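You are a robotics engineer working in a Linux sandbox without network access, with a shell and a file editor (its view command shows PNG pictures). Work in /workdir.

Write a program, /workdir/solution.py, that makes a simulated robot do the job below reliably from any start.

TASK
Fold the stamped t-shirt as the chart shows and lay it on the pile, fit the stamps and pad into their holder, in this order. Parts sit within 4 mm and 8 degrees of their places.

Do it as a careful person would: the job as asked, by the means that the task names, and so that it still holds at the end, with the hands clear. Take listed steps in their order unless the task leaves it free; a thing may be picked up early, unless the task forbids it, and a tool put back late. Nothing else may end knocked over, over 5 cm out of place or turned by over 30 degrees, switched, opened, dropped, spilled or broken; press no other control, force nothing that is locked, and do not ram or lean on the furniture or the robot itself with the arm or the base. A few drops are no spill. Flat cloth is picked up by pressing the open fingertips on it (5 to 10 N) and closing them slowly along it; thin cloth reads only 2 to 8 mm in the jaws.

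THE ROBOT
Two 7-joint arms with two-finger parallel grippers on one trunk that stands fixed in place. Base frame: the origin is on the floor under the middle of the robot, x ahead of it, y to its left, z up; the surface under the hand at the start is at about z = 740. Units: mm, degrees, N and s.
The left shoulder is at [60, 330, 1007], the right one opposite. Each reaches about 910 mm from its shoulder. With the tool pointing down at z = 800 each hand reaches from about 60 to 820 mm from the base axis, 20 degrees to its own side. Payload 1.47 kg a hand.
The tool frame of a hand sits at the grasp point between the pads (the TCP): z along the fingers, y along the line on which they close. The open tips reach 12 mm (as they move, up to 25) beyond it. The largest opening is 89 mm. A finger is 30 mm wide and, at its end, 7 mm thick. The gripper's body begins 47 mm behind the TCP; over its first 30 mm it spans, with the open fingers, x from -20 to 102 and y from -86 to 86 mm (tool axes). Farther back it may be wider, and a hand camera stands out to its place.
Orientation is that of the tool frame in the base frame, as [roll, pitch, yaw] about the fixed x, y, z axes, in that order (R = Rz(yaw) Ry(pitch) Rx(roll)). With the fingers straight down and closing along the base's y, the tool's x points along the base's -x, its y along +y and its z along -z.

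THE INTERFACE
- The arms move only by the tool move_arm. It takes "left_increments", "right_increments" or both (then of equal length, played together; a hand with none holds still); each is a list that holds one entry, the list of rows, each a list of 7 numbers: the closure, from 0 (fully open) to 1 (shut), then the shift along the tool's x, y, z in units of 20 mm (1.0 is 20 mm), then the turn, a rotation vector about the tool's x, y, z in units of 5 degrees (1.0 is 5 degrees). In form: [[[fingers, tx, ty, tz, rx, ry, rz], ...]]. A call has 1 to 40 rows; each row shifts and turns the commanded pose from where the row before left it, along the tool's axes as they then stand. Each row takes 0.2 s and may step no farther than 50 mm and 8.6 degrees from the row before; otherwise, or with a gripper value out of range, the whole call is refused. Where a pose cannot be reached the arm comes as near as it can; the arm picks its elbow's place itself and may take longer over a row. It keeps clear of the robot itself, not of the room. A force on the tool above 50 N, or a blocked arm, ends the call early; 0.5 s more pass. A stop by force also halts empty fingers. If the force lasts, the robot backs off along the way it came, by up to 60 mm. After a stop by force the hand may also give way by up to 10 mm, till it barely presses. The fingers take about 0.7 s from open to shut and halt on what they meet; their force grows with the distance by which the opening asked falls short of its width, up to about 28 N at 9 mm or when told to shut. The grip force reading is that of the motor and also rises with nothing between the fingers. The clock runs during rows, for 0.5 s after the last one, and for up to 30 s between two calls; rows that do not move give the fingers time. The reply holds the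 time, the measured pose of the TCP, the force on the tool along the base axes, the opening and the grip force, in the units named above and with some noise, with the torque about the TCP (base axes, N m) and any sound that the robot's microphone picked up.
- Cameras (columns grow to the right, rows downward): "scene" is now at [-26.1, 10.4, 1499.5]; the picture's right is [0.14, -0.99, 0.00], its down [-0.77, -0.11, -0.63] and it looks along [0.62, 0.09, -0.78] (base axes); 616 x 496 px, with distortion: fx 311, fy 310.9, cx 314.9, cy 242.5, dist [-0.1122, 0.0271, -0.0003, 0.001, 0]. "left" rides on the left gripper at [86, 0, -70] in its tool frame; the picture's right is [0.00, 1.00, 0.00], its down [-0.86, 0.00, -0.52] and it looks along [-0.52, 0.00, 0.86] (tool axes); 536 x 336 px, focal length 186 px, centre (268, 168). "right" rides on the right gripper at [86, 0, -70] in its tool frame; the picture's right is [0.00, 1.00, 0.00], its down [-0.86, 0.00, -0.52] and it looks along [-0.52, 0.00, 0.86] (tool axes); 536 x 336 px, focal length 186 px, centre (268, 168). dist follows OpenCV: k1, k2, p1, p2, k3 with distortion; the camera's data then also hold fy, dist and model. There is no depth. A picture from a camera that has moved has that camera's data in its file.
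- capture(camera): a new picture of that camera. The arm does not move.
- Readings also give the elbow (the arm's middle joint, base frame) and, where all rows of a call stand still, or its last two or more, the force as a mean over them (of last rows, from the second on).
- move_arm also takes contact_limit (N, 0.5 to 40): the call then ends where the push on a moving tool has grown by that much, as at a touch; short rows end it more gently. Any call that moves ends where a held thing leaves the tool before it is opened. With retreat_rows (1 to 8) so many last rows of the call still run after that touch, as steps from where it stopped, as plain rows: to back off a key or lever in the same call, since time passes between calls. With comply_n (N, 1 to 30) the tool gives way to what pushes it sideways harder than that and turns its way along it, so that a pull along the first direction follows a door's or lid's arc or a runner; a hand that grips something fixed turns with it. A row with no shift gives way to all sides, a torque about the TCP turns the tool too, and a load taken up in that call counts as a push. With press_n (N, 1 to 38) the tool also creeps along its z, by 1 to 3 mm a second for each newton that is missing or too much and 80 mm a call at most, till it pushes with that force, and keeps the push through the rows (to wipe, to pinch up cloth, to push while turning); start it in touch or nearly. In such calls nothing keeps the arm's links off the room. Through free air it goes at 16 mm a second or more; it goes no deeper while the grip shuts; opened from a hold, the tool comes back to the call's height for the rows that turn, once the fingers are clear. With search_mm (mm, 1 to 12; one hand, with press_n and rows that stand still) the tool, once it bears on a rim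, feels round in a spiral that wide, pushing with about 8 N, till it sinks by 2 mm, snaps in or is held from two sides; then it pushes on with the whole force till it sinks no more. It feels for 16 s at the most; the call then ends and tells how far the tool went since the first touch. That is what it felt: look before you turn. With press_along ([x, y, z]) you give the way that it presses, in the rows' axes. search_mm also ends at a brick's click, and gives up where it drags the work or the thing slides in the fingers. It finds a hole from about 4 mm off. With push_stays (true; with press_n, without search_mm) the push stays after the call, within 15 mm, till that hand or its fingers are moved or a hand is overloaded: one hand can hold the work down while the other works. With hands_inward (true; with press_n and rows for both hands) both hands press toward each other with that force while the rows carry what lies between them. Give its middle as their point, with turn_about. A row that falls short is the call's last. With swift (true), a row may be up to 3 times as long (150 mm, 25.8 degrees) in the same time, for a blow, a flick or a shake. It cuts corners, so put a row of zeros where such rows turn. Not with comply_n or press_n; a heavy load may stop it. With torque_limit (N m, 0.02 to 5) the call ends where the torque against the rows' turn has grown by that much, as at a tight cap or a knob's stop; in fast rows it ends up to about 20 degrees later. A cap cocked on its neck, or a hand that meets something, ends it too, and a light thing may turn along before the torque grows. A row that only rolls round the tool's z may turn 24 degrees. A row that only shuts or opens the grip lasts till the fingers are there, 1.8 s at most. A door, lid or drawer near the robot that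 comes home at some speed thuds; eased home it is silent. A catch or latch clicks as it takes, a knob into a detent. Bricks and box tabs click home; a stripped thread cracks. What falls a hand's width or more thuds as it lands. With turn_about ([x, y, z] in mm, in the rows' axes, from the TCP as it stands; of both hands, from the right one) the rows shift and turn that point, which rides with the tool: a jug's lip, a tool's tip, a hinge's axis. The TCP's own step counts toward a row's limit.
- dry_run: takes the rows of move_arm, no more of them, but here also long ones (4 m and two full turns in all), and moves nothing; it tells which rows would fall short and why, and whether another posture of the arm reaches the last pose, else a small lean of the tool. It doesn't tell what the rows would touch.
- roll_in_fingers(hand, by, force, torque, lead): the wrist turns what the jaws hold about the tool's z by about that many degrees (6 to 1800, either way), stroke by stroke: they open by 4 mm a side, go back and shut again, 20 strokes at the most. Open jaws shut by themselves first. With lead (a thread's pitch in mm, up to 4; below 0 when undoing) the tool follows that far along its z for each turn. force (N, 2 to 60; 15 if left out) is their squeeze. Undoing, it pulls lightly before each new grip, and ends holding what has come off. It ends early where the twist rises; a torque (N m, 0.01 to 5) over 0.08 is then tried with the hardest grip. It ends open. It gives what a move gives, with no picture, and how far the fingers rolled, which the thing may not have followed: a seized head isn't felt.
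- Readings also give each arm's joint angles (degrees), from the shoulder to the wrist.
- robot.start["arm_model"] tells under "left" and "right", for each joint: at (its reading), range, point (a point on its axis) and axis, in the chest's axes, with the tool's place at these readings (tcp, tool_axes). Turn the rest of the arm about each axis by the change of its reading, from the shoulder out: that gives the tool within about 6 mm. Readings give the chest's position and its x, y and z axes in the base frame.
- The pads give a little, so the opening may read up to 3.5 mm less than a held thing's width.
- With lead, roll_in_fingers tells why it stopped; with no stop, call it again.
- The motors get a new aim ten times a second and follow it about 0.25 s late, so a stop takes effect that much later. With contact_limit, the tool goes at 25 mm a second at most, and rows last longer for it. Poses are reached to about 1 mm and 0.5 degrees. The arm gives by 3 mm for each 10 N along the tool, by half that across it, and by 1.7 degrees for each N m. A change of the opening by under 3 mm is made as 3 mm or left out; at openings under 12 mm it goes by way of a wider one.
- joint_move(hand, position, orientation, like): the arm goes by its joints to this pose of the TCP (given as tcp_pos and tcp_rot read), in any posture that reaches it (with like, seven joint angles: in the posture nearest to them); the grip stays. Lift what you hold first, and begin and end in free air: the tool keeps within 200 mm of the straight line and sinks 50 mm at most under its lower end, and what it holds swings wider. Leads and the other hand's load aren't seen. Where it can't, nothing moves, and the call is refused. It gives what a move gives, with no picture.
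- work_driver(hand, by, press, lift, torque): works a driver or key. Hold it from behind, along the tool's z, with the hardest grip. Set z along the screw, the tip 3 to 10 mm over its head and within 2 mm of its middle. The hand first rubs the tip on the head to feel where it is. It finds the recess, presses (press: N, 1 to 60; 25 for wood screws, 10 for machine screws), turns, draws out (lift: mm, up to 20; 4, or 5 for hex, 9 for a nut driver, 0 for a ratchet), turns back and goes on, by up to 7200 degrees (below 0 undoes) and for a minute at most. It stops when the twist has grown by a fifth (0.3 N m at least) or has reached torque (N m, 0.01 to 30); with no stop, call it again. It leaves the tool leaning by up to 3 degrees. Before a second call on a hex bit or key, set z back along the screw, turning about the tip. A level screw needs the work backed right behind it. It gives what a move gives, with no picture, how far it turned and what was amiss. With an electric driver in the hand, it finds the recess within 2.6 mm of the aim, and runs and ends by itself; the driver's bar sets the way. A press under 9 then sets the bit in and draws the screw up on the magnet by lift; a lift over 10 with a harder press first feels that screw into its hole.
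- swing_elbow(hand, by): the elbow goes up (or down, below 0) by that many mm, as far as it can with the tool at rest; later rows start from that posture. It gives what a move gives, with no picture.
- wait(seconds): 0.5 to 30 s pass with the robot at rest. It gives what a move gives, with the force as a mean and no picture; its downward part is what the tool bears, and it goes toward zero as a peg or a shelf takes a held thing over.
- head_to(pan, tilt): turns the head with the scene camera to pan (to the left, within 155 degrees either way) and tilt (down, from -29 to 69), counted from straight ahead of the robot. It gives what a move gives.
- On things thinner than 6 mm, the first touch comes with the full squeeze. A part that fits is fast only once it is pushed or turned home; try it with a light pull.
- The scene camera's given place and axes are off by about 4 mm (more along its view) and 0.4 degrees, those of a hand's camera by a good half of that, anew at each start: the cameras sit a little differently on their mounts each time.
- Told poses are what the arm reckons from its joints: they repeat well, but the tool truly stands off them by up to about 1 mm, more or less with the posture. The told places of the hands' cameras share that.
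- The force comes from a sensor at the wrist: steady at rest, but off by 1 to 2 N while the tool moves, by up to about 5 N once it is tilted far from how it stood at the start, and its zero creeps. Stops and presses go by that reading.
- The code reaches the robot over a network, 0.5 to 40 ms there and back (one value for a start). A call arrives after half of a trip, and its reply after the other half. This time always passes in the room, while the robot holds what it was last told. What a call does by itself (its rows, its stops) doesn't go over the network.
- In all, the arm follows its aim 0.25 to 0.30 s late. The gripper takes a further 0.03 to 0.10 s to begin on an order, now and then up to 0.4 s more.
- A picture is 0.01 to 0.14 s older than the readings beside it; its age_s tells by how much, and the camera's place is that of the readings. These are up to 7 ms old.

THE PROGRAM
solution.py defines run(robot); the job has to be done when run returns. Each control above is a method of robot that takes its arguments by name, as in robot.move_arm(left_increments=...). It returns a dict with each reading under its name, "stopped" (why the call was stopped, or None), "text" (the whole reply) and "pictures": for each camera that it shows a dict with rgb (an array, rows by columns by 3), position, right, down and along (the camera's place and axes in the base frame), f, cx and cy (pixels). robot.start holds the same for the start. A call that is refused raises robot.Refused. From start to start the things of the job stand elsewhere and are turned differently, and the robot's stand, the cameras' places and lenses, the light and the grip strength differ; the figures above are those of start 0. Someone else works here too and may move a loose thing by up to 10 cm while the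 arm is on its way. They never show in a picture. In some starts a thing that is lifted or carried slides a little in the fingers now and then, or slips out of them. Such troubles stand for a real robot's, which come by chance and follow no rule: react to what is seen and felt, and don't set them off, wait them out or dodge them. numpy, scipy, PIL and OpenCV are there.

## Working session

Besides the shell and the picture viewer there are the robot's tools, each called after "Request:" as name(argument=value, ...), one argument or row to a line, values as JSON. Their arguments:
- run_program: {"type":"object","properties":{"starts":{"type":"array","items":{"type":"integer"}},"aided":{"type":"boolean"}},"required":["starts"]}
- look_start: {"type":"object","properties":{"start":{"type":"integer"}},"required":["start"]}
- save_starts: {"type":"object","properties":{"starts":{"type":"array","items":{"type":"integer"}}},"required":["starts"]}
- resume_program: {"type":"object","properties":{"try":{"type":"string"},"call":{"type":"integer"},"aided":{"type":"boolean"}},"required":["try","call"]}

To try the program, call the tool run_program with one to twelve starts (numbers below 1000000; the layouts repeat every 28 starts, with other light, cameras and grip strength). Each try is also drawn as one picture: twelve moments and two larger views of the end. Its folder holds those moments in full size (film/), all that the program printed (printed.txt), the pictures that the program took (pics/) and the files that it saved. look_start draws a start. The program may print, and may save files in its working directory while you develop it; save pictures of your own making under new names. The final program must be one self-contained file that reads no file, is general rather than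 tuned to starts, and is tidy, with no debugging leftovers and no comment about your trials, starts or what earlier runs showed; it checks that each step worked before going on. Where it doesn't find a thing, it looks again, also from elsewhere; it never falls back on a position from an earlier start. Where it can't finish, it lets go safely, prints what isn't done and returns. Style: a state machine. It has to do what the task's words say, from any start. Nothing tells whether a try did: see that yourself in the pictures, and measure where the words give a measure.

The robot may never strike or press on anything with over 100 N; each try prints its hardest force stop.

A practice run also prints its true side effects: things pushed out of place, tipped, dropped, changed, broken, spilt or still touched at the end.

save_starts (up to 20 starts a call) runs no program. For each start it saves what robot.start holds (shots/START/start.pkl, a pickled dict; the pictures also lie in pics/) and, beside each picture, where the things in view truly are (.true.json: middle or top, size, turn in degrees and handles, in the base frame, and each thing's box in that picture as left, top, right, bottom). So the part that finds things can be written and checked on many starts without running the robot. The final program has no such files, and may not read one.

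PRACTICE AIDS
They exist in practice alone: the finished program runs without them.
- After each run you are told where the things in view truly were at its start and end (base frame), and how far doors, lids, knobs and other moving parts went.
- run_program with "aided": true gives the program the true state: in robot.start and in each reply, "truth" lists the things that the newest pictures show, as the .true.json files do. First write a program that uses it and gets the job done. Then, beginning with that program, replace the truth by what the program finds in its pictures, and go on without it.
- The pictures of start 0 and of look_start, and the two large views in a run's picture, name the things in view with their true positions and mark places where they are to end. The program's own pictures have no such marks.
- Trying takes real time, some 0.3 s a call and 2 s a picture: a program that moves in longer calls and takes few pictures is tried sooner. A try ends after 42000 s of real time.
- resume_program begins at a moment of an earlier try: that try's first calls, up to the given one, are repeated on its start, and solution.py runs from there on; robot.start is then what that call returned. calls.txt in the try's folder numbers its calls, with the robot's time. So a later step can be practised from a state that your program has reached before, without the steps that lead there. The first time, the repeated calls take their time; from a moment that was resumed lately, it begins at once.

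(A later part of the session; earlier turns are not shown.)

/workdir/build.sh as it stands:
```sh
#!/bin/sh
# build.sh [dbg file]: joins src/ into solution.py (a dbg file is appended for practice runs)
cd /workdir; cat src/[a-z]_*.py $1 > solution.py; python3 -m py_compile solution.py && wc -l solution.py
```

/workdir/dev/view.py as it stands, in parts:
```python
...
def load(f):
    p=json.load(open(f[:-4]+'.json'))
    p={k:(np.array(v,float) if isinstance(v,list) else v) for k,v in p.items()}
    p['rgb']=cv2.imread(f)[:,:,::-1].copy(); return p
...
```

```bash
cd /workdir && cat src/g_pile.py src/h_fold.py src/i_job.py
```

```text
# ---------------------------------------------------------------- sliding the pile

@dataclass(frozen=True)
class Pusher:
    """Open fingers against the foot of the pile, leaning clear of what lies on it.

    The side is the angle of its normal in the pile's frame. A flip of 180 has the camera over the pile.
    """
    hand: str
    side: float
    flip: float
    aside: float = 0.0

    def pose(self, pile, gap=0.0):
        face, half = pile.shifted((0, 0), self.side), abs(PILE.outline[0] @ heading(self.side))
        tips = Pose(raised(face.at((half + 17 + gap, self.aside)), TABLE + 9.5),
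                    face.angle + 180 + self.flip, -25 * face.u, FULL_OPENING)
        return replace(tips, point=tips.at((0, 0, tips_short(FULL_OPENING))))


class Slider:
    """Draws the bare pile by its top, and pushes it by its sides once the shirt lies on it."""

    def __init__(self, arms, scene):
        self.arms, self.scene = arms, scene

    def drawing(self, goal):
        """The poses that draw the pile to a goal, turning it late on the way and as far as the wrist can."""
        start, plans = self.scene.pile.frame, []
        shortest = wrap(goal.angle - start.angle)
        points = raised([start.origin, (start.origin + goal.origin) / 2, goal.origin],
                        TABLE + PILE.height - tips_short(FULL_OPENING))
        for turn, share, roll in itertools.product(
                (shortest, shortest - math.copysign(360, shortest)), (1, 0.5, 0), range(15, 350, 15)):
            yaws = azimuth(RIGHT, start.origin) + roll + share * (turn + np.clip(turn, -6, 6)) * np.array([0, 0, 1])
            if all(12 < yaw - azimuth(RIGHT, point) < 348 for point, yaw in zip(points, yaws)):
                poses = [squarely(RIGHT, Pose(point, yaw, opening=FULL_OPENING)) for point, yaw in zip(points, yaws)]
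                if all(self.scene.table.allows(RIGHT, pose) and pose.lean @ heading(pose.yaw) < 20 for pose in poses):
                    cost = 3 * abs(wrap(shortest - share * turn)) + abs(share * turn) + 0.05 * abs(roll - 180)
                    plans.append((cost + sum(length(pose.lean) for pose in poses), poses))
        if not plans:
            raise Trouble('the pile is out of reach')
        return min(plans, key=lambda plan: plan[0])[1]

    def draw(self, goal):
        """Presses the open fingers on the pile and draws it toward a goal."""
        arms, scene = self.arms, self.scene
        poses = self.drawing(goal)
        scene.homes.setdefault(PILE, scene.pile)
        arms.rest(LEFT)
        arms.travel({RIGHT: poses[0].lifted(14)})
        if not arms.touch_down(RIGHT, 26, 4):
            raise Trouble('the fingers missed the pile')
        sunk = arms.pose(RIGHT).point[2] - poses[0].point[2]
        arms.follow({RIGHT: [pose.lifted(sunk) for pose in [poses[0]] * 3 + poses + [poses[-1]]]},
                    step=18, turn=6, press_n=8)
        reached = arms.pose(RIGHT)
        scene.pile = Item(PILE, Frame(reached.point[:2], scene.pile.frame.angle + reached.yaw - poses[0].yaw))
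        arms.lift_off(RIGHT, 60)

    def pusher(self, hand, side, frames, aside=0.0):
        """The pusher that can follow one side of the pile through these frames, or None."""
        for flip in (0, 180):
            pusher = Pusher(hand, side, flip, aside)
            poses = [pusher.pose(frame, gap) for frame in frames for gap in (0, 30)]
            if (all(self.scene.table.allows(hand, pose) for pose in poses)
                    and np.ptp([twist(hand, pose) for pose in poses]) < 200):
                return pusher
        return None

    def shove(self, pushers, frames):
        """Sets the fingers down beside the pile, takes it through these frames and lifts them off."""
        arms, first, last = self.arms, frames[0], frames[-1]
        arms.rest(*(hand for hand in HANDS if hand not in pushers))
        arms.travel({hand: pusher.pose(first, 30).lifted(70) for hand, pusher in pushers.items()}, TABLE + 150)
        arms.move({hand: [pusher.pose(first, 30)] for hand, pusher in pushers.items()}, step=25)
        self.scene.pile = Item(PILE, last)
        arms.move({hand: [pusher.pose(first, gap) for gap in (20, 10, 4, 0)] + [pusher.pose(frame) for frame in frames]
                   + [pusher.pose(last, gap) for gap in (0, 15, 30)] + [pusher.pose(last, 30).lifted(70)]
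                   for hand, pusher in pushers.items()}, step=25)

    def turn(self, angle):
        """Turns the pile between both hands toward an angle, as far as they can in one stroke."""
        pile, strokes = self.scene.pile.frame, []
        wanted = wrap(angle - pile.angle)
        for side, turn in itertools.product(range(0, 360, 90), (wanted, *range(-100, 101, 10))):
            frames = [pile.shifted((0, 0), step) for step in np.linspace(0, turn, 2 + int(abs(turn) / 6))]
            if all(58 < (frame.angle + side) % 360 < 162 for frame in frames):
                strokes.append((abs(wrap(wanted - turn)), side, frames))
        for rest, side, frames in sorted(strokes, key=lambda stroke: stroke[0]):
            pushers = {LEFT: self.pusher(LEFT, side, frames[::3] + frames[-1:]),
                       RIGHT: self.pusher(RIGHT, side + 180, frames[::3] + frames[-1:])}
            if all(pushers.values()) and len(frames) > 2:
                return self.shove(pushers, frames)
        raise Trouble('the pile cannot be turned here')

    def push(self, goal):
        """Pushes the pile toward a goal with the right hand, from the side that suits best."""
        pile = self.scene.pile.frame
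        error = pile.local(goal.origin)
        for side in sorted(range(0, 360, 90), key=lambda side: error @ heading(side))[:2]:
            slant = np.clip(wrap(bearing(-error) - side), -28, 28)
            way = -heading(side + slant)
            distance = error @ way
            turn = np.clip(wrap(goal.angle - pile.angle), -distance / 20, distance / 20)
            frames = [pile.shifted(way * distance * share, turn * share) for share in (0, 0.5, 1)]
            pusher = self.pusher(RIGHT, side, frames, 85 * math.tan(math.radians(slant)))
            if pusher and distance > 8:
                return self.shove({RIGHT: pusher}, frames)
        raise Trouble('the pile cannot be pushed there')


# ---------------------------------------------------------------- handling the shirt

FOLD_LINE = 91.0
PINCH_DEPTH = 20.0
SLEEVE_SPAN = 415.0
ACROSS = {hand: 90.0 * SIDE[hand] for hand in HANDS}


@dataclass(frozen=True)
class Pinch:
    """One finger stays on a point while the other sweeps up to it from a way. With no way, both close on it."""
    point: np.ndarray
    yaw: float
    way: np.ndarray = field(default_factory=lambda: np.zeros(2))
    opening: float = 40.0
    lean: np.ndarray = field(default_factory=lambda: np.zeros(2))

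    def pose(self, hand, height, share=1.0):
        opening = self.opening * share
        point = raised(self.point + self.way * max(opening, 4) / 2, TABLE + height - tips_short(self.opening))
        return squarely(hand, Pose(point, self.yaw, self.lean, opening))

    def turned_over(self, way, radius, height, steps):
        """The poses that turn the pinched flap over, about a line that lies this far along a way."""
        return [Pose(raised(self.point + way * radius * (1 - math.cos(angle)),
                            TABLE + 4 + 0.8 * radius * math.sin(angle) + height * angle / math.pi), self.yaw, self.lean)
                for angle in np.linspace(0, math.pi, steps + 1)[1:]]


class Folder:
    """Spreads the shirt in the lane, folds it and lays it on the pile."""

    def __init__(self, arms, eyes, scene):
        self.arms, self.eyes, self.scene = arms, eyes, scene
        self.hem = self.packet = None
        self.length = SHIRT_LENGTH

    @property
    def room(self):
        return self.scene.table.room_ahead(self.scene.lane, ZONE_HALF)

    def look(self, height=5):
        return self.scene.shirt(self.scene.overview(self.scene.lane), TABLE + height)

    def look_closely(self, xy, height, half):
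        view = self.scene.close_view(raised(xy, TABLE + height), 2 * half, hand=RIGHT)
        return self.scene.shirt(view, TABLE + height, Grid.around(xy, half, 2.0))

    def pinch(self, pinches, height=10, force=7):
        arms = self.arms
        arms.rest(*(hand for hand in HANDS if hand not in pinches and arms.asked[hand] > 0))
        arms.travel({hand: pinch.pose(hand, height + 60) for hand, pinch in pinches.items()})
        arms.move({hand: [pinch.pose(hand, height)] for hand, pinch in pinches.items()})
        arms.move({hand: [pinch.pose(hand, height, share) for share in (1, 1, 1, 1, 0.8, 0.6, 0.4, 0.2, 0, 0)]
                   for hand, pinch in pinches.items()}, press_n=force)
        if min(arms.opening(hand) for hand in pinches) < 1.2:
            raise Trouble('a pinch missed the cloth')

    def release(self, hands, way, opening=30):
        """Opens so that the finger over the trailing cloth stays still, and lifts the hands off slowly."""
        ways = {hand: [self.arms.pose(hand).moved(raised(way * opening * share / 2, 0), opening=opening * share)
                       for share in (0.4, 0.7, 1, 1)] for hand in hands}
        self.arms.move({hand: way + [way[-1].lifted(50)] for hand, way in ways.items()}, step=17)

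    def abreast(self, half, places):
        """Takes both hands, side by side over the lane, through places (x, height)."""
        self.arms.move({hand: [Pose(np.array([x, self.scene.lane + SIDE[hand] * half, TABLE + height]), ACROSS[hand])
                               for x, height in places] for hand in HANDS}, step=40)

    def pinch_sleeve(self):
        """Takes the end that juts out of the heap with the right hand."""
        rough = max(self.look(30).tips(), key=lambda tip: tip.point @ heading(-40))
        tips = self.look_closely(rough.inset(20), 25, 130).tips()
        tip = min(tips, key=lambda tip: length(tip.point - rough.point), default=rough)
        if length(tip.point - rough.point) > 45:
            raise Trouble('the shirt has been moved')
        pinches = [Pinch(tip.inset(22), bearing(tip.way) + 25 + turn, opening=45)
                   for turn in (0, 180, -20, 160, 20, 200, -45, 135, 45, 225, 90, 270)]
        pinches = [pinch for pinch in pinches if self.scene.table.allows(RIGHT, pinch.pose(RIGHT, 0))]
        if not pinches:
            raise Trouble('the sleeve is out of reach')
        self.pinch({RIGHT: pinches[0]}, height=14)
        self.scene.heap = None

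    def trail(self):
        """Hangs the shirt from the right hand and trails it over the table. Gives the tip that trails last."""
        x, lane, start = self.scene.table.front + 170, self.scene.lane, self.arms.pose(RIGHT)
        self.arms.move({RIGHT: [start.moved([-20, 0, 130]), Pose(np.array([x, lane + 100, TABLE + 470]), -70)]})
        self.arms.move({RIGHT: [Pose(np.array([x, lane - 180, TABLE + 250]), -90)]}, step=35)
        tips = self.scene.shirt(self.eyes.look_toward(np.array([500.0, lane])), TABLE + 8).tips()
        return max(tips, key=lambda tip: tip.point @ heading(85), default=None)

    def open_out(self):
        """Hangs the shirt between both hands by its sleeves and lays it down."""
        self.pinch_sleeve()
        tip = self.trail()
        if not tip:
            raise Trouble('the second sleeve was not found')
        self.pinch({LEFT: Pinch(tip.inset(12), ACROSS[LEFT], opening=45)})
        end = min(self.room - 70, self.scene.table.front + 390)
        start = max(end - 390, 280)
        self.arms.move({LEFT: [self.arms.pose(LEFT).lifted(130)], RIGHT: [self.arms.pose(RIGHT).lifted(30)]})
        self.abreast(SLEEVE_SPAN / 2, [(start + 20, 406), (start, 336), (end, 16)])
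        self.release(HANDS, heading(0))

    def hem_pinch(self, cloth, side):
        near = self.hem.local(cloth.grid.xy)[..., 0] < 90
        return self.hem.at(cloth.corner(self.hem, (-1, side), PINCH_DEPTH, near))

    def flatten(self, cloth):
        """Hangs the shirt from the corners of its hem and lays it along the lane, with the hem near."""
        hem, front = self.hem, self.scene.table.front
        self.pinch({hand: Pinch(self.hem_pinch(cloth, SIDE[hand]) + 5 * hem.u, hem.angle + ACROSS[hand], -hem.u)
                    for hand in HANDS})
        near = np.clip(self.room - SHIRT_LENGTH - 25, front - 12, front + 8)
        far = min(near + 425, self.room - 15, 760)
        self.abreast(HEM_WIDTH / 2 - PINCH_DEPTH, [(front + 170, 160), (min(front + 330, far), 450), (far, 450),
                                                   (far, 400), (near + 40, 20), (near + 25, 12)])
        self.release(HANDS, heading(180))
        self.hem = Frame(np.array([near, self.scene.lane]))

    def lies_flat(self, cloth):
        """Whether the whole body lies open along the lane. Notes how long it is."""
        along, across = self.hem.local(cloth.points).T
        self.length = np.percentile(along[np.abs(across) < FOLD_LINE], 99.5)
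        body = self.hem.shifted((195, 0)).at(rectangle(370, HEM_WIDTH - 40))
        return (cloth.missing(body) < 2500 and abs(self.length - SHIRT_LENGTH) < 25 and abs(self.hem.angle) < 15
                and abs(self.hem.origin[1] - self.scene.lane) < 50)

    def fold_side(self, cloth, hand):
        """Folds in what lies beyond the fold line on one hand's side. Tells whether there was anything."""
        hem, side, pinches = self.hem, SIDE[hand], {}
        along, across = np.moveaxis(hem.local(cloth.grid.xy), -1, 0)
        beyond = side * across > FOLD_LINE
        for name, among, toward, yaw in ((hand, along > 240, 0.5, 0), (OTHER[hand], along < 120, -1, 180)):
            corner = cloth.corner(hem, (toward, side), PINCH_DEPTH, beyond & among)
            if corner is not None:
                pinches[name] = Pinch(hem.at(corner + [0, -5 * side]), hem.angle + yaw, side * hem.v)
        if pinches:
            self.pinch(pinches)
            self.arms.move({name: pinch.turned_over(-pinch.way, side * hem.local(pinch.point)[1] - FOLD_LINE, 10, 8)
                            for name, pinch in pinches.items()})
            self.release(pinches, -side * hem.v)
        return bool(pinches)

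    def edge_pinches(self, frame, way, opening, lean):
        """Both hands side by side on an edge of the folded shirt, with their cameras turned outward."""
        return {hand: Pinch(frame.at((0, 66 * SIDE[hand])), frame.angle - ACROSS[hand], way, opening,
                            -lean * SIDE[hand] * frame.v) for hand in HANDS}

    def fold_hem(self):
        """Draws the strip clear of the chart, then brings its hem up to the collar."""
        hem = self.hem
        pinches = self.edge_pinches(hem.shifted((22, 0)), -hem.u, 40, 12)
        self.pinch(pinches, height=15)
        collar = hem.at((self.length, 0))[0]
        drag = np.clip(collar - min(640, self.room - 80), 0, hem.origin[0] - 110)
        pinches = {hand: replace(pinch, point=pinch.point - drag * hem.u) for hand, pinch in pinches.items()}
        self.arms.move({hand: [pinch.pose(hand, 14, 0)] + pinch.turned_over(hem.u, (self.length - 72) / 2, 18, 12)
                        for hand, pinch in pinches.items()}, step=40)
        self.release(HANDS, hem.u)
        self.packet = hem.shifted((0.75 * self.length - drag, 0))

    def stack(self, packet_length):
        """Lifts the folded shirt by its fold and lays it the other side up on the pile."""
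        spine, pile = self.packet.shifted((-packet_length / 2, 0)), self.scene.pile.frame
        self.pinch(self.edge_pinches(spine.shifted((22, 0)), -spine.u, 46, 7), height=22, force=8)

        def sweep(frame, places, **options):
            self.arms.move({hand: [Pose(raised(frame.at((along, 66 * SIDE[hand])), TABLE + height),
                                        frame.angle - ACROSS[hand], -7 * SIDE[hand] * frame.v)
                                   for along, height in places] for hand in HANDS}, **options)

        sweep(spine, [(20, 60), (30, packet_length + 40)], step=30)
        edge = Frame(pile.at((packet_length / 2, 0)), pile.angle + 180)
        top = PILE.height
        sweep(edge, [(-45, top + packet_length + 10), (-45, top + packet_length - 25)], step=30)
        sweep(edge, [(60, top + packet_length - 65), (150, top + 70), (packet_length - 12, top + 14)], step=25)
        self.release(HANDS, edge.u, 36)


# ---------------------------------------------------------------- the job

class State(Enum):
    SURVEY = 'find the things of the job'
    CLEAR = 'clear the work zone'
    OPEN_OUT = 'open the shirt out'
    FLATTEN = 'spread the shirt face down'
    FOLD_SIDES = 'fold the sides and sleeves in'
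    FOLD_HEM = 'fold the hem up to the collar'
    FETCH_PILE = 'draw the pile up'
    STACK = 'lay the shirt on the pile'
    RETURN_PILE = 'put the pile back'
    RETURN_HOLDER = 'put the holder back'
    FIT = 'fit the stamps and the pad'
    DONE = 'nothing'


# How often a state may be entered, and where to go on from it after that.
LIMITS = {
    State.SURVEY: (3, State.DONE),
    State.CLEAR: (18, State.RETURN_HOLDER),
    State.OPEN_OUT: (4, State.RETURN_HOLDER),
    State.FLATTEN: (8, State.RETURN_HOLDER),
    State.FOLD_SIDES: (10, State.RETURN_HOLDER),
    State.FOLD_HEM: (4, State.RETURN_HOLDER),
    State.FETCH_PILE: (6, State.RETURN_PILE),
    State.STACK: (3, State.RETURN_PILE),
    State.RETURN_PILE: (10, State.RETURN_HOLDER),
    State.RETURN_HOLDER: (8, State.FIT),
    State.FIT: (24, State.DONE),
}


class Job:
    """The state machine. Each state looks first, does one step if one is needed and names the next state."""

    def __init__(self, robot):
        self.arms = Arms(robot)
        self.eyes = Eyes(self.arms)
        self.scene = Scene(self.arms, self.eyes)
        self.carrier = Carrier(self.arms, self.eyes, self.scene)
        self.slider = Slider(self.arms, self.scene)
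        self.folder = Folder(self.arms, self.eyes, self.scene)
        self.visits = dict.fromkeys(State, 0)
        self.undone = []
        self.tries = dict.fromkeys((HOLDER, *PARTS), 0)
        self.stacked = False
        self.sides = [HEM_WIDTH / 2, -HEM_WIDTH / 2]

    def run(self, state=State.SURVEY):
        while state is not State.DONE:
            self.visits[state] += 1
            limit, following = LIMITS[state]
            if self.visits[state] > limit:
                self.undone.append(state.value)
                state = following
                continue
            try:
                self.arms.rest(*(hand for hand in HANDS if self.arms.askew(hand) > 80))
                state = getattr(self, state.name.lower())()
            except Trouble as trouble:
                print(f'Trying to {state.value}: {trouble}')
                self.arms.let_go()
        self.arms.rest(*HANDS)
        print('Not done: ' + ', '.join(self.undone) if self.undone else 'Done.')

    def survey(self):
        self.scene.survey()
        return State.CLEAR

    def next_of(self, things):
        """The thing that was tried least often, so that one that fails does not hold up the others."""
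        item = min(things, key=lambda item: self.tries[item.shape])
        self.tries[item.shape] += 1
        return item

    def clear(self):
        scene = self.scene
        scene.find_lost()
        things = [item for item in (scene.holder, *scene.parts.values()) if scene.in_zone(item.outline).any()]
        if not things:
            return State.OPEN_OUT
        self.carrier.set_aside(self.next_of(things), ROOM.grown(scene.in_zone(ROOM.xy), 8))
        return State.CLEAR

    def open_out(self):
        self.folder.hem = None
        self.folder.open_out()
        return State.FLATTEN

    def flatten(self):
        folder = self.folder
        cloth = folder.look()
        laid = folder.hem and cloth.hem(folder.hem)
        folder.hem = laid or cloth.hem()
        if not folder.hem or abs(wrap(folder.hem.angle)) > 50:
            return State.OPEN_OUT
        if laid and folder.lies_flat(cloth):
            self.sides = [HEM_WIDTH / 2, -HEM_WIDTH / 2]
            return State.FOLD_SIDES
        folder.flatten(cloth)
        return State.FLATTEN

    def fold_sides(self):
        folder = self.folder
        cloth = folder.look()
        folder.hem = cloth.hem(folder.hem, self.sides) or folder.hem
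        for index, hand in enumerate(HANDS):
            if folder.fold_side(cloth, hand):
                self.sides[index] = SIDE[hand] * FOLD_LINE
                return State.FOLD_SIDES
        return State.FOLD_HEM

    def fold_hem(self):
        self.folder.fold_hem()
        return State.FETCH_PILE

    def fetch_pile(self):
        scene = self.scene
        station = Frame(np.array([max(scene.table.front + 135, 380), self.folder.packet.origin[1] - 270]), 180)
        if scene.sight_pile(False).frame.near(station, 35, 12):
            return State.STACK
        self.slider.draw(station)
        return State.FETCH_PILE

    def stack(self):
        folder = self.folder
        folder.packet, size = folder.look_closely(folder.packet.origin, 20, 175).packet(folder.packet)
        folder.stack(size[0])
        self.stacked = True
        return State.RETURN_PILE

    def return_pile(self):
        scene = self.scene
        if PILE not in scene.homes:
            return State.RETURN_HOLDER
        pile, home = scene.sight_pile(self.stacked).frame, scene.homes[PILE].frame
        if pile.near(home, 22, 14):
            return State.RETURN_HOLDER
        if not self.stacked:
            self.slider.draw(home)
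        elif abs(wrap(home.angle - pile.angle)) > max(14, min(length(home.origin - pile.origin) / 20, 20)):
            self.slider.turn(home.angle)
        else:
            self.slider.push(home)
        return State.RETURN_PILE

    def return_holder(self):
        self.scene.find_lost()
        holder = self.scene.holder
        if holder.frame.near(self.scene.home(holder).frame, 15, 8):
            return State.FIT
        self.carrier.bring(holder, self.scene.home(holder))
        return State.RETURN_HOLDER

    def fit(self):
        scene = self.scene
        scene.find_lost()
        scene.check_wells()
        loose = [item for shape, item in scene.parts.items() if shape not in scene.fitted]
        if not loose:
            return State.DONE if len(scene.fitted) == len(PARTS) else State.FIT
        item = self.next_of(loose)
        if item.foot > TABLE and self.carrier.feel_seat(item):
            scene.fitted.add(item.shape)
        else:
            self.carrier.bring(scene.parts[item.shape], scene.well(item.shape))
        return State.FIT


def run(robot):
    Job(robot).run()
```

```bash
cd /workdir && cat dev/log.py dev/x1.py dev/mkresume.py tmp/t12.py dev/ed.py tmp/lg.sh; ls dev tmp runs | head -150
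```

```text
import sys, time, json, pickle, traceback, copy, base64, zlib
T0 = time.time()
def LOG(*a):
    with open('log.txt', 'a') as f: print(*a, file=f)
def r0(x): return np.round(np.asarray(x, float)).astype(int).tolist()
class Spy:
    def __init__(s, robot): s.r = robot; s.start = robot.start; s.Refused = robot.Refused; s.n = 0; s.t = robot.start['t']; s.keep(robot.start)
    def keep(s, r):
        if r.get('truth'):
            with open('truth.jsonl', 'a') as f: f.write(json.dumps({'n': s.n, 'things': r['truth']}) + '\n')
    def __getattr__(s, k):
        def call(**kw):
            s.n += 1; f = sys._getframe(1); who = []
            while f and len(who) < 4:
                if f.f_code.co_name not in ('call', 'follow', 'move', 'run', '<module>', 'look', 'wrapped') and f.f_globals is globals(): who.append(f.f_code.co_name)
                f = f.f_back
            who = '<'.join(who)
            try: r = getattr(s.r, k)(**kw)
            except s.Refused as e:
                LOG(s.n, who, k, 'REFUSED', e); raise
            if k == 'dry_run':
                LOG(s.n, who, 'DRY', r['text'][:300].replace('\n', ' ')); return r
            s.keep(r)
            if k == 'capture':
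                t = [x for x in r.get('truth') or [] if 'own_corners' in x]
                LOG(s.n, who, 'PIC', kw['camera'], *([r0(t[0]['own_corners']), 'neck', r0(t[0]['neck']), 'top', t[0]['top_z']] if t and 'neck' in t[0] else []))
            else:
                s.t = r['t']; hands = [h for h in HANDS if h + '_increments' in kw or kw.get('hand') == h]
                LOG(s.n, who, k if k != 'move_arm' else len(kw[hands[0] + '_increments'][0]), f"t{r['t']:.0f} R{time.time() - T0:.0f}",
                    *[f"{h[0]}{r0(r[h + '_tcp_pos'])} j{r0(r[h + '_joint angles'])[2::2]} o{r[h + '_opening']} F{r0(r[h + '_contact_force'])}" for h in hands], 'STOP ' + str(r['stopped'])[:90] if r['stopped'] else '')
                if 'short' in r['text'] or 'reach' in r['text'] or 'near as' in r['text']: LOG('  ..', [l[:300] for l in r['text'].split('\n') if 'short' in l or 'reach' in l or 'near as' in l])
            return r
        return call
def snapshot(job):
    sights = [(z, w, [((v.camera, {k: x for k, x in v.picture.items() if k != 'rgb'}), p) for v, p in vs]) for z, w, vs in job.eyes.sightings]
    item = lambda i: i and (i.shape.name, i.frame.origin, i.frame.angle, i.foot)
    fr = lambda f: f and (f.origin, f.angle)
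    sc = job.scene; t = sc.table
    return dict(mounts=job.eyes.mounts, colours=job.eyes.colours, sights=sights, trued=job.eyes.trued,
                table=t and (t.front, t.left, t.right, fr(t.chart), t.chart_width, np.packbits(t.spare)), lane=sc.lane, heap=sc.heap,
                holder=item(sc.holder), pile=item(sc.pile), parts=[item(i) for i in sc.parts.values()], fitted=[s.name for s in sc.fitted],
                homes=[item(i) for i in sc.homes.values()], hem=fr(job.folder.hem), packet=fr(job.folder.packet), length=job.folder.length,
                asked=job.arms.asked, resting=job.arms.resting, job={k: v for k, v in vars(job).items() if isinstance(v, (bool, int, float, list))})
def restore(job, d):
    shapes = {s.name: s for s in (*PARTS, HOLDER, PILE)}
    item = lambda i: i and Item(shapes[i[0]], Frame(i[1], i[2]), i[3])
    fr = lambda f: f and Frame(*f)
    e, sc = job.eyes, job.scene; e.mounts, e.colours, e.trued = d['mounts'], d['colours'], d['trued']
    e.sightings = [(z, w, [(View(c, p, e.mounts[c]), px) for (c, p), px in vs]) for z, w, vs in d['sights']]
    t = d['table']; sc.table = Table(t[0], t[1], t[2], fr(t[3]), t[4], np.unpackbits(t[5])[:ROOM.shape[0] * ROOM.shape[1]].reshape(ROOM.shape) > 0)
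    sc.lane, sc.heap, sc.holder, sc.pile = d['lane'], d['heap'], item(d['holder']), item(d['pile'])
    sc.parts = {i.shape: i for i in map(item, d['parts'])}; sc.fitted = {shapes[n] for n in d['fitted']}; sc.homes = {i.shape: i for i in map(item, d['homes'])}
    job.folder.hem, job.folder.packet, job.folder.length = fr(d['hem']), fr(d['packet']), d['length']
    vars(job).update(d['job']); job.arms.asked = d['asked']; job.arms.resting = d['resting']; job.arms.clearance = sc.table.chart_gap
def watched(job, spy):
    def wrapper(state, step):
        def wrapped():
            LOG('==', state.name, 'call', spy.n, 't', round(spy.t)); pickle.dump((state.name, snapshot(job)), open(f'state_{spy.n}.pkl', 'wb'))
            if state.name in STOP or time.time() - T0 > CAP or job.visits[state] > MOST.get(state.name, 99): finish(job); raise Enough
            try: return step()
            except Trouble as e:
                LOG('!! TROUBLE', e); raise
        return wrapped
    for state in LIMITS: setattr(job, state.name.lower(), wrapper(state, getattr(job, state.name.lower())))
def traced(cls, name, show):
    f = getattr(cls, name)
    def wrapped(*a, **k):
        r = f(*a, **k)
        try: LOG('  ..', name, show(r, *a))
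        except Exception as e: LOG('  ..', name, 'log error', e)
        return r
    setattr(cls, name, wrapped)
FR = lambda f: f and f'({f.origin[0]:.1f},{f.origin[1]:.1f},{f.angle:.1f})'
IT = lambda i: i and i.shape.name.split()[0] + FR(i.frame)
traced(Carrier, 'sight', lambda r, *a: IT(r))
traced(Carrier, 'plan', lambda r, s, i, g, p: r and (IT(i), IT(r[1]), r[0].hand, r[0].closing, r[0].lean))
traced(Scene, 'name_part', lambda r, *a: IT(r))
traced(Carrier, 'lower', lambda r, *a: round(r, 1))
traced(Scene, 'sight_pile', lambda r, *a: IT(r))
traced(Scene, 'survey', lambda r, s: (r0([s.table.front, s.table.left, s.table.room_ahead(s.lane, 275), s.lane]), IT(s.holder), IT(s.pile), [IT(i) for i in s.parts.values()]))
traced(Cloth, 'hem', lambda r, *a: FR(r))
traced(Cloth, 'packet', lambda r, *a: (FR(r[0]), r0(r[1])))
traced(Cloth, 'tips', lambda r, *a: [(r0(t.point), round(bearing(t.way)), round(float(t.bulk), 2)) for t in r])
RESUME = None; STOP = (); CAP = 7000; MOST = {}
class Enough(Exception): pass
def finish(job): pass
def prepare(job): pass
def run(robot):
    spy = Spy(robot)
    if RESUME:
        name, d = pickle.loads(zlib.decompress(base64.b64decode(RESUME[min(RESUME, key=lambda t: abs(t - robot.start['t']))])))
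        spy.start = dict(robot.start); spy.start.update(robot.wait(seconds=0.5)); spy.start['pictures'] = {}; spy.n = 1
    job = Job(spy); prepare(job); watched(job, spy)
    try:
        if RESUME: restore(job, d); job.run(State[name])
        else: job.run()
    except Enough: pass
    except Exception:
        LOG(traceback.format_exc()); print(traceback.format_exc()[-500:])
    LOG('== END t', spy.t, 'real', round(time.time() - T0))

STOP = ('RETURN_HOLDER',); MOST = {'STACK': 1, 'RETURN_PILE': 7}
def finish(job):
    job.scene.overview(job.scene.pile.top[1])
traced(Slider, 'shove', lambda r, s, p, f: ([(x.hand, x.side, x.flip, round(x.aside)) for x in p.values()], FR(f[0]), FR(f[-1])))
# mkresume.py run:start:call[:statecall] ... -> tmp/resume.py (states keyed by robot time)
import sys, zlib, base64
out={}
for a in sys.argv[1:]:
    f=a.split(':'); d=f'/workdir/runs/{f[0]}_start{f[1]}/'
    t=float([l for l in open(d+'calls.txt') if l.split()[0]==f[2]][0].split()[1])
    out[t]=base64.b64encode(zlib.compress(open(d+f'state_{f[-1]}.pkl','rb').read(),9)).decode()
open('/workdir/tmp/resume.py','w').write('\nRESUME = %r\n'%out); print({k:len(v) for k,v in out.items()})
import sys; sys.path.insert(0,'/workdir/dev')
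from lib import *
import types
for s,st in ((336,(483,-254,180)),(360,(435,-360,200)),(354,(440,-310,200)),(339,(535,-310,200)),(337,(395,-310,200)),(360,(485,-450,205))):
    d=state('014',s,120); t=d['table']; sc=types.SimpleNamespace(table=S.Table(t[0],t[1],t[2],S.Frame(*t[3]),t[4],None),pile=S.Item(S.PILE,S.Frame(np.array(st[:2],float),st[2])))
    home=S.Frame(d['pile'][1],d['pile'][2]); sl=S.Slider(None,sc); out=[]
    def shove(p,f): out.append(f"{[(x.hand[0],x.side,x.flip,round(x.aside)) for x in p.values()]}->{f[-1].origin.round()},{S.wrap(f[-1].angle):.0f}"); sc.pile=S.Item(S.PILE,f[-1])
    sl.shove=shove; t0=time.time()
    for k in range(8):
        p=sc.pile.frame
        if p.near(home,22,14): break
        try:
            if abs(S.wrap(home.angle-p.angle))>max(14,min(S.length(home.origin-p.origin)/20,20)): sl.turn(home.angle)
            else: sl.push(home)
        except S.Trouble as e: out.append(str(e)); break
    print(s,home.origin.round(),round(home.angle),*out,round(time.time()-t0,1),sep='\n   ' if 0 else ' ')
def sub(p, old, new):
    p='/workdir/src/'+p; s=open(p).read(); assert s.count(old)==1,(p,old,s.count(old)); open(p,'w').write(s.replace(old,new))
def cut(p, a, b):
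    s=open('/workdir/src/'+p).read(); i=s.index(a); return s[i:s.index(b,i+1)] if b else s[i:]
def swap(p, a, b, new): sub(p, cut(p,a,b), new)
#!/bin/bash
# lg.sh run start fromcall tocall : compact log
awk -v a=$3 -v b=$4 '{ if ($1 ~ /^[0-9]+$/) n=$1; if (n>=a && n<=b) print }' /workdir/runs/$1_start$2/log.txt | sed -E 's/(PIC [a-z]*) \[.*/\1/; s/ R[0-9]+//; s/stopped in row/row/; s/the force on the tool changed.*/touch/; s/; the comm.*//; s/<[a-z_]*<[a-z_]* / /' | cut -c1-${5:-170}
dev:
base.py
e1.py
e2.py
e3.py
e4.py
e5.py
e6.py
ed.py
fake.py
g1.py
ik.py
lib.py
log.py
mkresume.py
rigid.py
view.py
x1.py

runs:
002_start1
004_start1
005_start1
007_start102
007_start18
007_start46
007_start74
008_start102
008_start130
008_start158
008_start18
008_start186
008_start214
008_start242
008_start270
008_start298
008_start326
008_start46
008_start74
009_start18
010_start18
010_start46
010_start74
011_start28
011_start31
011_start32
011_start35
011_start36
011_start40
011_start41
011_start45
011_start48
011_start52
012_start28
012_start46
013_start59
013_start60
013_start63
013_start68
013_start70
013_start71
013_start76
013_start77
013_start80
013_start83
014_start336
014_start337
014_start338
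014_start339
014_start341
014_start350
014_start354
014_start360
014_start362
015_start336

tmp:
a.png
b.png
c.png
col.py
crop.py
e.py
h.py
lay.py
lg.sh
m0.png
m12.png
m18.png
m24.png
m6.png
mont.py
p.py
pick.py
q.py
resume.py
t.py
t1.py
t10.py
t11.py
t12.py
t2.py
t3.py
t4.py
t5.py
t6.py
t7.py
t8.py
t9.py
tile.py
top.py
tr.py
```

View /workdir/start0/pics/000_scene.png

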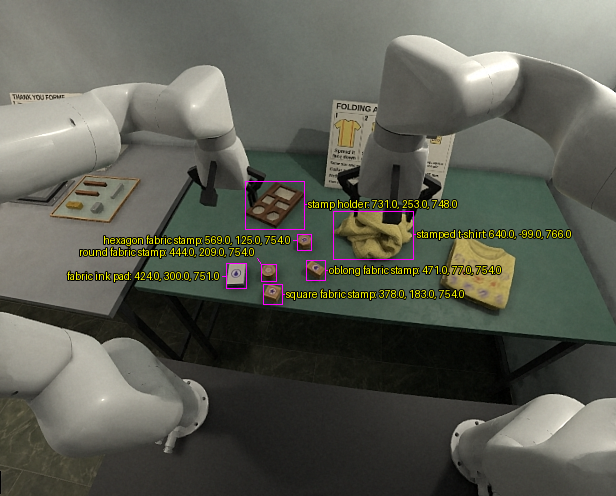

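View /workdir/runs/015_start336/film.png

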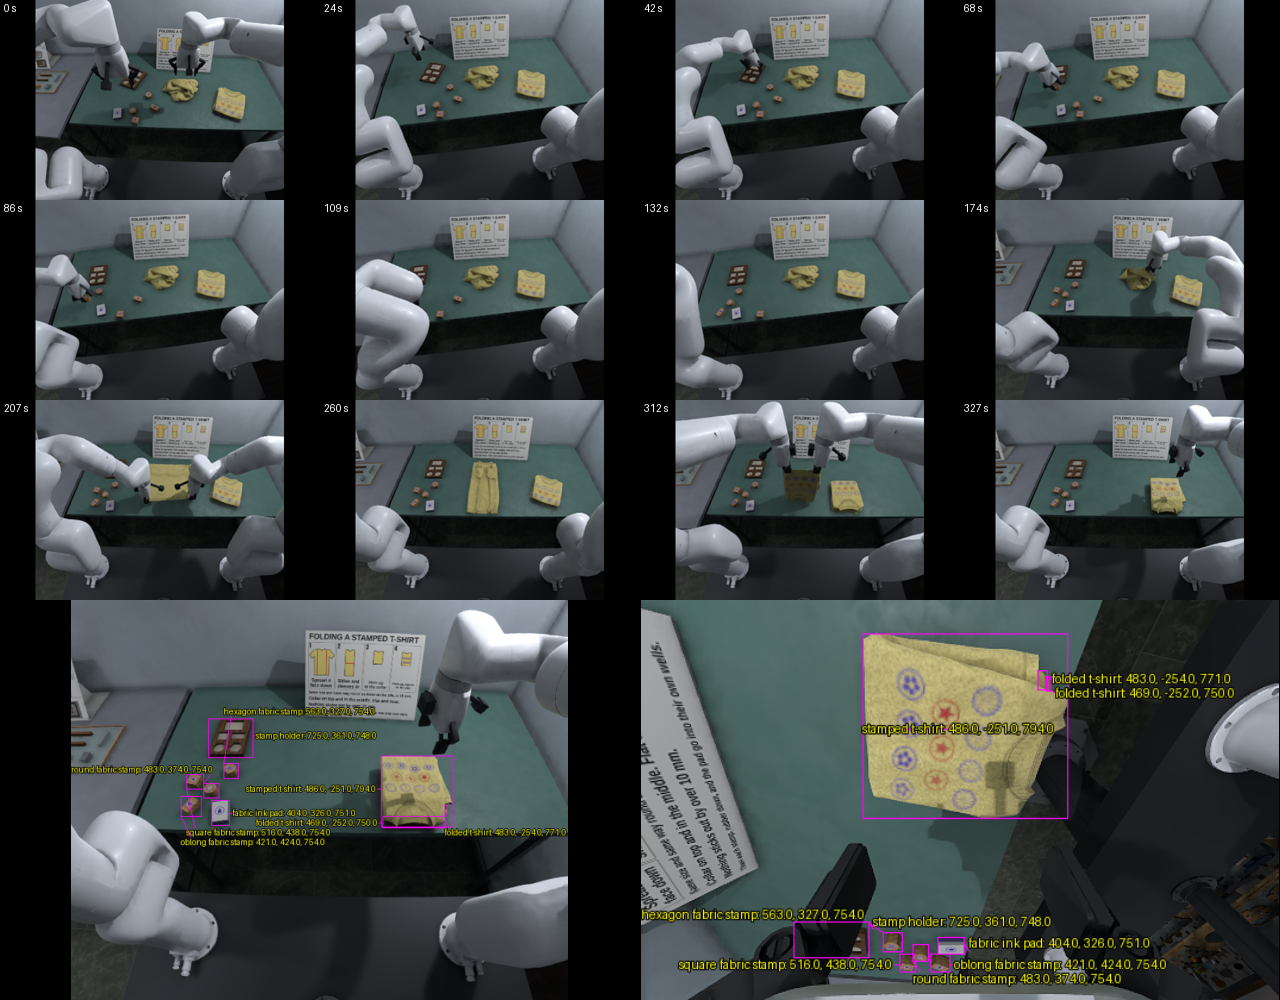

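```bash
cd /workdir && cat tmp/lay.py | head -30; cat dev/lib.py; cat tmp/p.py; python3 - <<'E'
import json
for s in range(28):
    t=json.load(open(f'/workdir/shots/{s}/pics/000_scene.true.json'))
    t=t['things'] if isinstance(t,dict) else t
    out=[]
    for x in t:
        if s==0: print({k:v for k,v in x.items() if k!='box'})
    break
E
```

```text
import sys; sys.path.insert(0,'/workdir/dev')
from lib import *
for n in range(28):
    t=truth(n); v=view(f'/workdir/shots/{n}/pics/000_scene.png'); tb=S.find_table(v)
    ch=t.get('folding chart'); p=t.get('folded t-shirt'); sh=t.get('stamped t-shirt')
    print(n, tb and (round(tb.front), round(tb.left)), 'chart', ch and (np.round(ch['centre'][:2]).astype(int).tolist(), round(ch['yaw']+90)), 'foot-front', ch and tb and round(ch['centre'][0]-93-tb.front), 'pile', p and (np.round(p['centre'][:2]).astype(int).tolist(), round(p['yaw']+90)), 'heap', sh and np.round(sh['centre'][:2]).astype(int).tolist())
"""Loads the sources as one module, plus helpers for offline checks."""
import glob, json, pickle, sys, types, time
import numpy as np, cv2
S = types.ModuleType('S'); sys.modules['S'] = S
exec(compile(''.join(open(f).read() for f in sorted(glob.glob('/workdir/src/[a-z]_*.py'))), 'src', 'exec'), S.__dict__)
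def pic(f):
    p = json.load(open(f[:-4] + '.json')); p['rgb'] = cv2.imread(f)[:, :, ::-1].copy(); return p
def view(f, ref=None, mount=None):
    cam = f[:-4].split('_')[-1]; p = pic(f); m = np.zeros(6) if mount is None else mount
    r = ref or f[:f.rindex('/')] + '/000_%s.png' % cam
    return S.View(cam, p, m, S.table_colour(S.View(cam, pic(r), m)))
def truth(n):
    t = {}
    for c in ('left', 'right', 'scene'):
        t.update({x['name']: x for x in json.load(open(f'/workdir/shots/{n}/pics/000_{c}.true.json'))['things']})
    return t
class Canvas:
    def __init__(s, v, grid, z=742, zoom=1):
        s.g, s.k = grid, zoom; rgb, seen = v.rectify(grid, z)
        s.im = np.clip(rgb * 230 / np.percentile(rgb[seen], 99.5) * (0.4 + 0.6 * seen[..., None]), 0, 255).astype(np.uint8)[::-1, ::-1, ::-1].copy()
        s.im = cv2.resize(s.im, None, fx=zoom, fy=zoom, interpolation=cv2.INTER_CUBIC)
    def px(s, xy):
        i = (np.array(s.g.shape) - 1 - s.g.index(np.asarray(xy, float)) + 0.5) * s.k - 0.5
        return np.int32(np.round(i[..., ::-1]))
    def poly(s, xy, col=(0, 0, 255), closed=True): cv2.polylines(s.im, [s.px(xy)], closed, col, 1)
    def dot(s, xy, col=(0, 0, 255), r=3): cv2.circle(s.im, tuple(map(int, s.px(xy))), r, col, -1)
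    def mask(s, m, col=(255, 0, 255)):
        m = cv2.resize(np.uint8(m[::-1, ::-1]), s.im.shape[1::-1], interpolation=cv2.INTER_NEAREST)
        cv2.drawContours(s.im, cv2.findContours(m, cv2.RETR_LIST, cv2.CHAIN_APPROX_NONE)[0], -1, col, 1)
    def text(s, t, row=0, col=(255, 255, 255)): cv2.putText(s.im, str(t), (3, 12 + 13 * row), 0, 0.42, col, 1)
def sheet(cs, cols, out='/workdir/tmp/a.png'):
    ims = [getattr(c, 'im', c) for c in cs]; H = max(i.shape[0] for i in ims); W = max(i.shape[1] for i in ims)
    o = np.zeros((-(-len(ims) // cols) * H, cols * W, 3), np.uint8)
    for k, i in enumerate(ims): o[k // cols * H:k // cols * H + i.shape[0], k % cols * W:k % cols * W + i.shape[1]] = i
    cv2.imwrite(out, o)
import re, os
def log(run, s):
    return open(f'/workdir/runs/{run}_start{s}/log.txt').read().split('\n')
def truths(run, s):
    """call number -> {name: thing} as last seen"""
    out, now = {}, {}
    for l in open(f'/workdir/runs/{run}_start{s}/truth.jsonl'):
        r = json.loads(l); now = dict(now)
        for t in r['things']: now[t['name'].split()[0] if 'fabric' in t['name'] else t['name']] = t
        out[r['n']] = now
    return out
def state(run, s, n):
    ks = sorted(int(re.findall(r'state_(\d+)', f)[0]) for f in glob.glob(f'/workdir/runs/{run}_start{s}/state_*.pkl'))
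    k = max(k for k in ks if k <= n); return pickle.load(open(f'/workdir/runs/{run}_start{s}/state_{k}.pkl', 'rb'))[1]
def rview(run, s, n, later=False):
    f = rfile(run, s, n); cam = f[:-4].split('_')[-1]; d = state(run, s, n + 40 * later)
    return S.View(cam, pic(f), d['mounts'][cam], d['colours'][cam])
def calls(run, s, pattern):
    return [int(l.split()[0]) for l in log(run, s) if re.search(pattern, l) and l[0].isdigit()]
KEY = {'square stamp': 'square', 'round stamp': 'round', 'hexagon stamp': 'hexagon', 'oblong stamp': 'oblong', 'ink pad': 'fabric', 'holder': 'stamp holder'}
def rfile(run, s, n):
    P = sorted((p for p in glob.glob(f'/workdir/runs/{run}_start{s}/pics/*.png') if '/000_' not in p), key=lambda p: int(p.split('/')[-1].split('_')[0]))
    C = calls(run, s, ' PIC '); return P[C.index(n) + len(P) - len(C)]
def titem(shape, t):
    x = t.get(KEY[shape.name])
    return x and S.Item(shape, S.Frame(np.array(x['centre'][:2]), x['yaw']), x['centre'][2] - shape.height / 2 + (0.5 if shape is S.HOLDER else 0))
# p.py run half cell cols  start:call[:x,y] ...  -> rectified views about the shirt
import sys; sys.path.insert(0,'/workdir/dev')
from lib import *
run=sys.argv[1]; half=float(sys.argv[2]); cell=float(sys.argv[3]); cols=int(sys.argv[4]); cs=[]
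for a in sys.argv[5:]:
    f=a.split(':'); s=f[0]; r=run
    if '/' in s: r,s=s.split('/')
    n=int(f[1]) if f[1].isdigit() else calls(r,s,f[1].split('#')[0]+'.* PIC ')[int(f[1].split('#')[1])]
    v=rview(r,s,n); T=truths(r,s); t=T[max(k for k in T if k<=n)]
    c=np.array(list(map(float,f[2].split(',')))) if len(f)>2 else np.array(t['stamped t-shirt']['centre'])
    cv=Canvas(v,S.Grid.around(c[:2],half,cell),c[2] if len(c)>2 else 750); cv.text(f'{s}:{n} {c[:2].round()}',0,(0,0,255)); cs.append(cv)
sheet(cs,cols)
{'name': 'stamped t-shirt', 'centre': [640.0, -99.0, 766.0], 'corners': [[538.0, -41.0, 745.0], [562.0, -163.0, 771.0], [718.0, -209.0, 747.0], [696.0, 1.0, 748.0]], 'top_z': 813.0, 'own_corners': [[656.0, -109.0, 741.0], [634.0, -46.0, 741.0], [620.0, -6.0, 745.0], [689.0, -185.0, 741.0]], 'lies_open': 0.24, 'neck': [663.0, 13.0, 741.0]}
{'name': 'stamp holder', 'centre': [731.0, 253.0, 748.0], 'size': [180.0, 124.0, 17.0], 'yaw': -22.0, 'tilt': 0, 'foot_top_z': [740.0, 757.0]}
{'name': 'round fabric stamp', 'centre': [444.0, 209.0, 754.0], 'size': [40.0, 40.0, 28.0], 'yaw': 49.0, 'tilt': 0, 'foot_top_z': [740.0, 768.0]}
{'name': 'square fabric stamp', 'centre': [378.0, 183.0, 754.0], 'size': [37.0, 37.0, 28.0], 'yaw': -101.0, 'tilt': 0, 'foot_top_z': [740.0, 768.0]}
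{'name': 'hexagon fabric stamp', 'centre': [569.0, 125.0, 754.0], 'size': [39.0, 45.0, 28.0], 'yaw': 145.0, 'tilt': 0, 'foot_top_z': [740.0, 768.0]}
{'name': 'oblong fabric stamp', 'centre': [471.0, 77.0, 754.0], 'size': [28.0, 50.0, 28.0], 'yaw': 151.0, 'tilt': 0, 'foot_top_z': [740.0, 768.0]}
{'name': 'fabric ink pad', 'centre': [424.0, 300.0, 751.0], 'size': [48.0, 70.0, 22.0], 'yaw': -80.0, 'tilt': 0, 'foot_top_z': [740.0, 762.0]}
```

```bash
cd /workdir && ./build.sh "dev/log.py tmp/resume.py dev/x1.py"
```

```text
1920 solution.py
```

Request:
resume_program(
  try="014_start336",
  call=161,
  aided=true,
)

```text
start 336: the program ran to its end; ended at 408 s after 52 calls; force stops 0; side effects: none; picture: runs/016_start336/film.png
truly, at the start (base frame, mm): stamped t-shirt middle [640.0, -99.0, 766.0], its own corners (two of the hem, then the upper outer ends) [[656.0, -109.0, 741.0], [634.0, -46.0, 741.0], [620.0, -6.0, 745.0], [689.0, -185.0, 741.0]], the middle of its top edge [663.0, 14.0, 741.0], 24% lying open; stamp holder middle [731.0, 253.0, 748.0], turned -22.0 degrees; round fabric stamp middle [444.0, 209.0, 754.0], turned 49.0 degrees; square fabric stamp middle [378.0, 183.0, 754.0], turned -101.0 degrees; hexagon fabric stamp middle [569.0, 125.0, 754.0], turned 145.0 degrees; oblong fabric stamp middle [471.0, 77.0, 754.0], turned 151.0 degrees; fabric ink pad middle [423.0, 300.0, 751.0], turned -80.0 degrees; folded t-shirt middle [529.0, -402.0, 771.0], turned -111.0 degrees; folded t-shirt middle [539.0, -398.0, 750.0], turned -114.0 degrees; folding chart middle [934.0, -119.0, 873.0], turned -93.0 degrees
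truly, at the end (base frame, mm): stamped t-shirt middle [555.0, -406.0, 792.0], its own corners (two of the hem, then the upper outer ends) [[617.0, -280.0, 742.0], [632.0, -450.0, 787.0], [608.0, -475.0, 802.0], [612.0, -294.0, 773.0]], the middle of its top edge [672.0, -426.0, 771.0], 33% lying open; stamp holder middle [725.0, 361.0, 748.0], turned 0.0 degrees; round fabric stamp middle [483.0, 374.0, 754.0], turned 49.0 degrees; square fabric stamp middle [516.0, 438.0, 754.0], turned -101.0 degrees; hexagon fabric stamp middle [563.0, 327.0, 754.0], turned 146.0 degrees; oblong fabric stamp middle [421.0, 424.0, 754.0], turned -119.0 degrees; fabric ink pad middle [404.0, 326.0, 751.0], turned -80.0 degrees
Trying to put the pile back: the pile cannot be turned here
Trying to put the pile back: the pile cannot be turned here
Trying to put the pile back: the pile cannot be turned here
```

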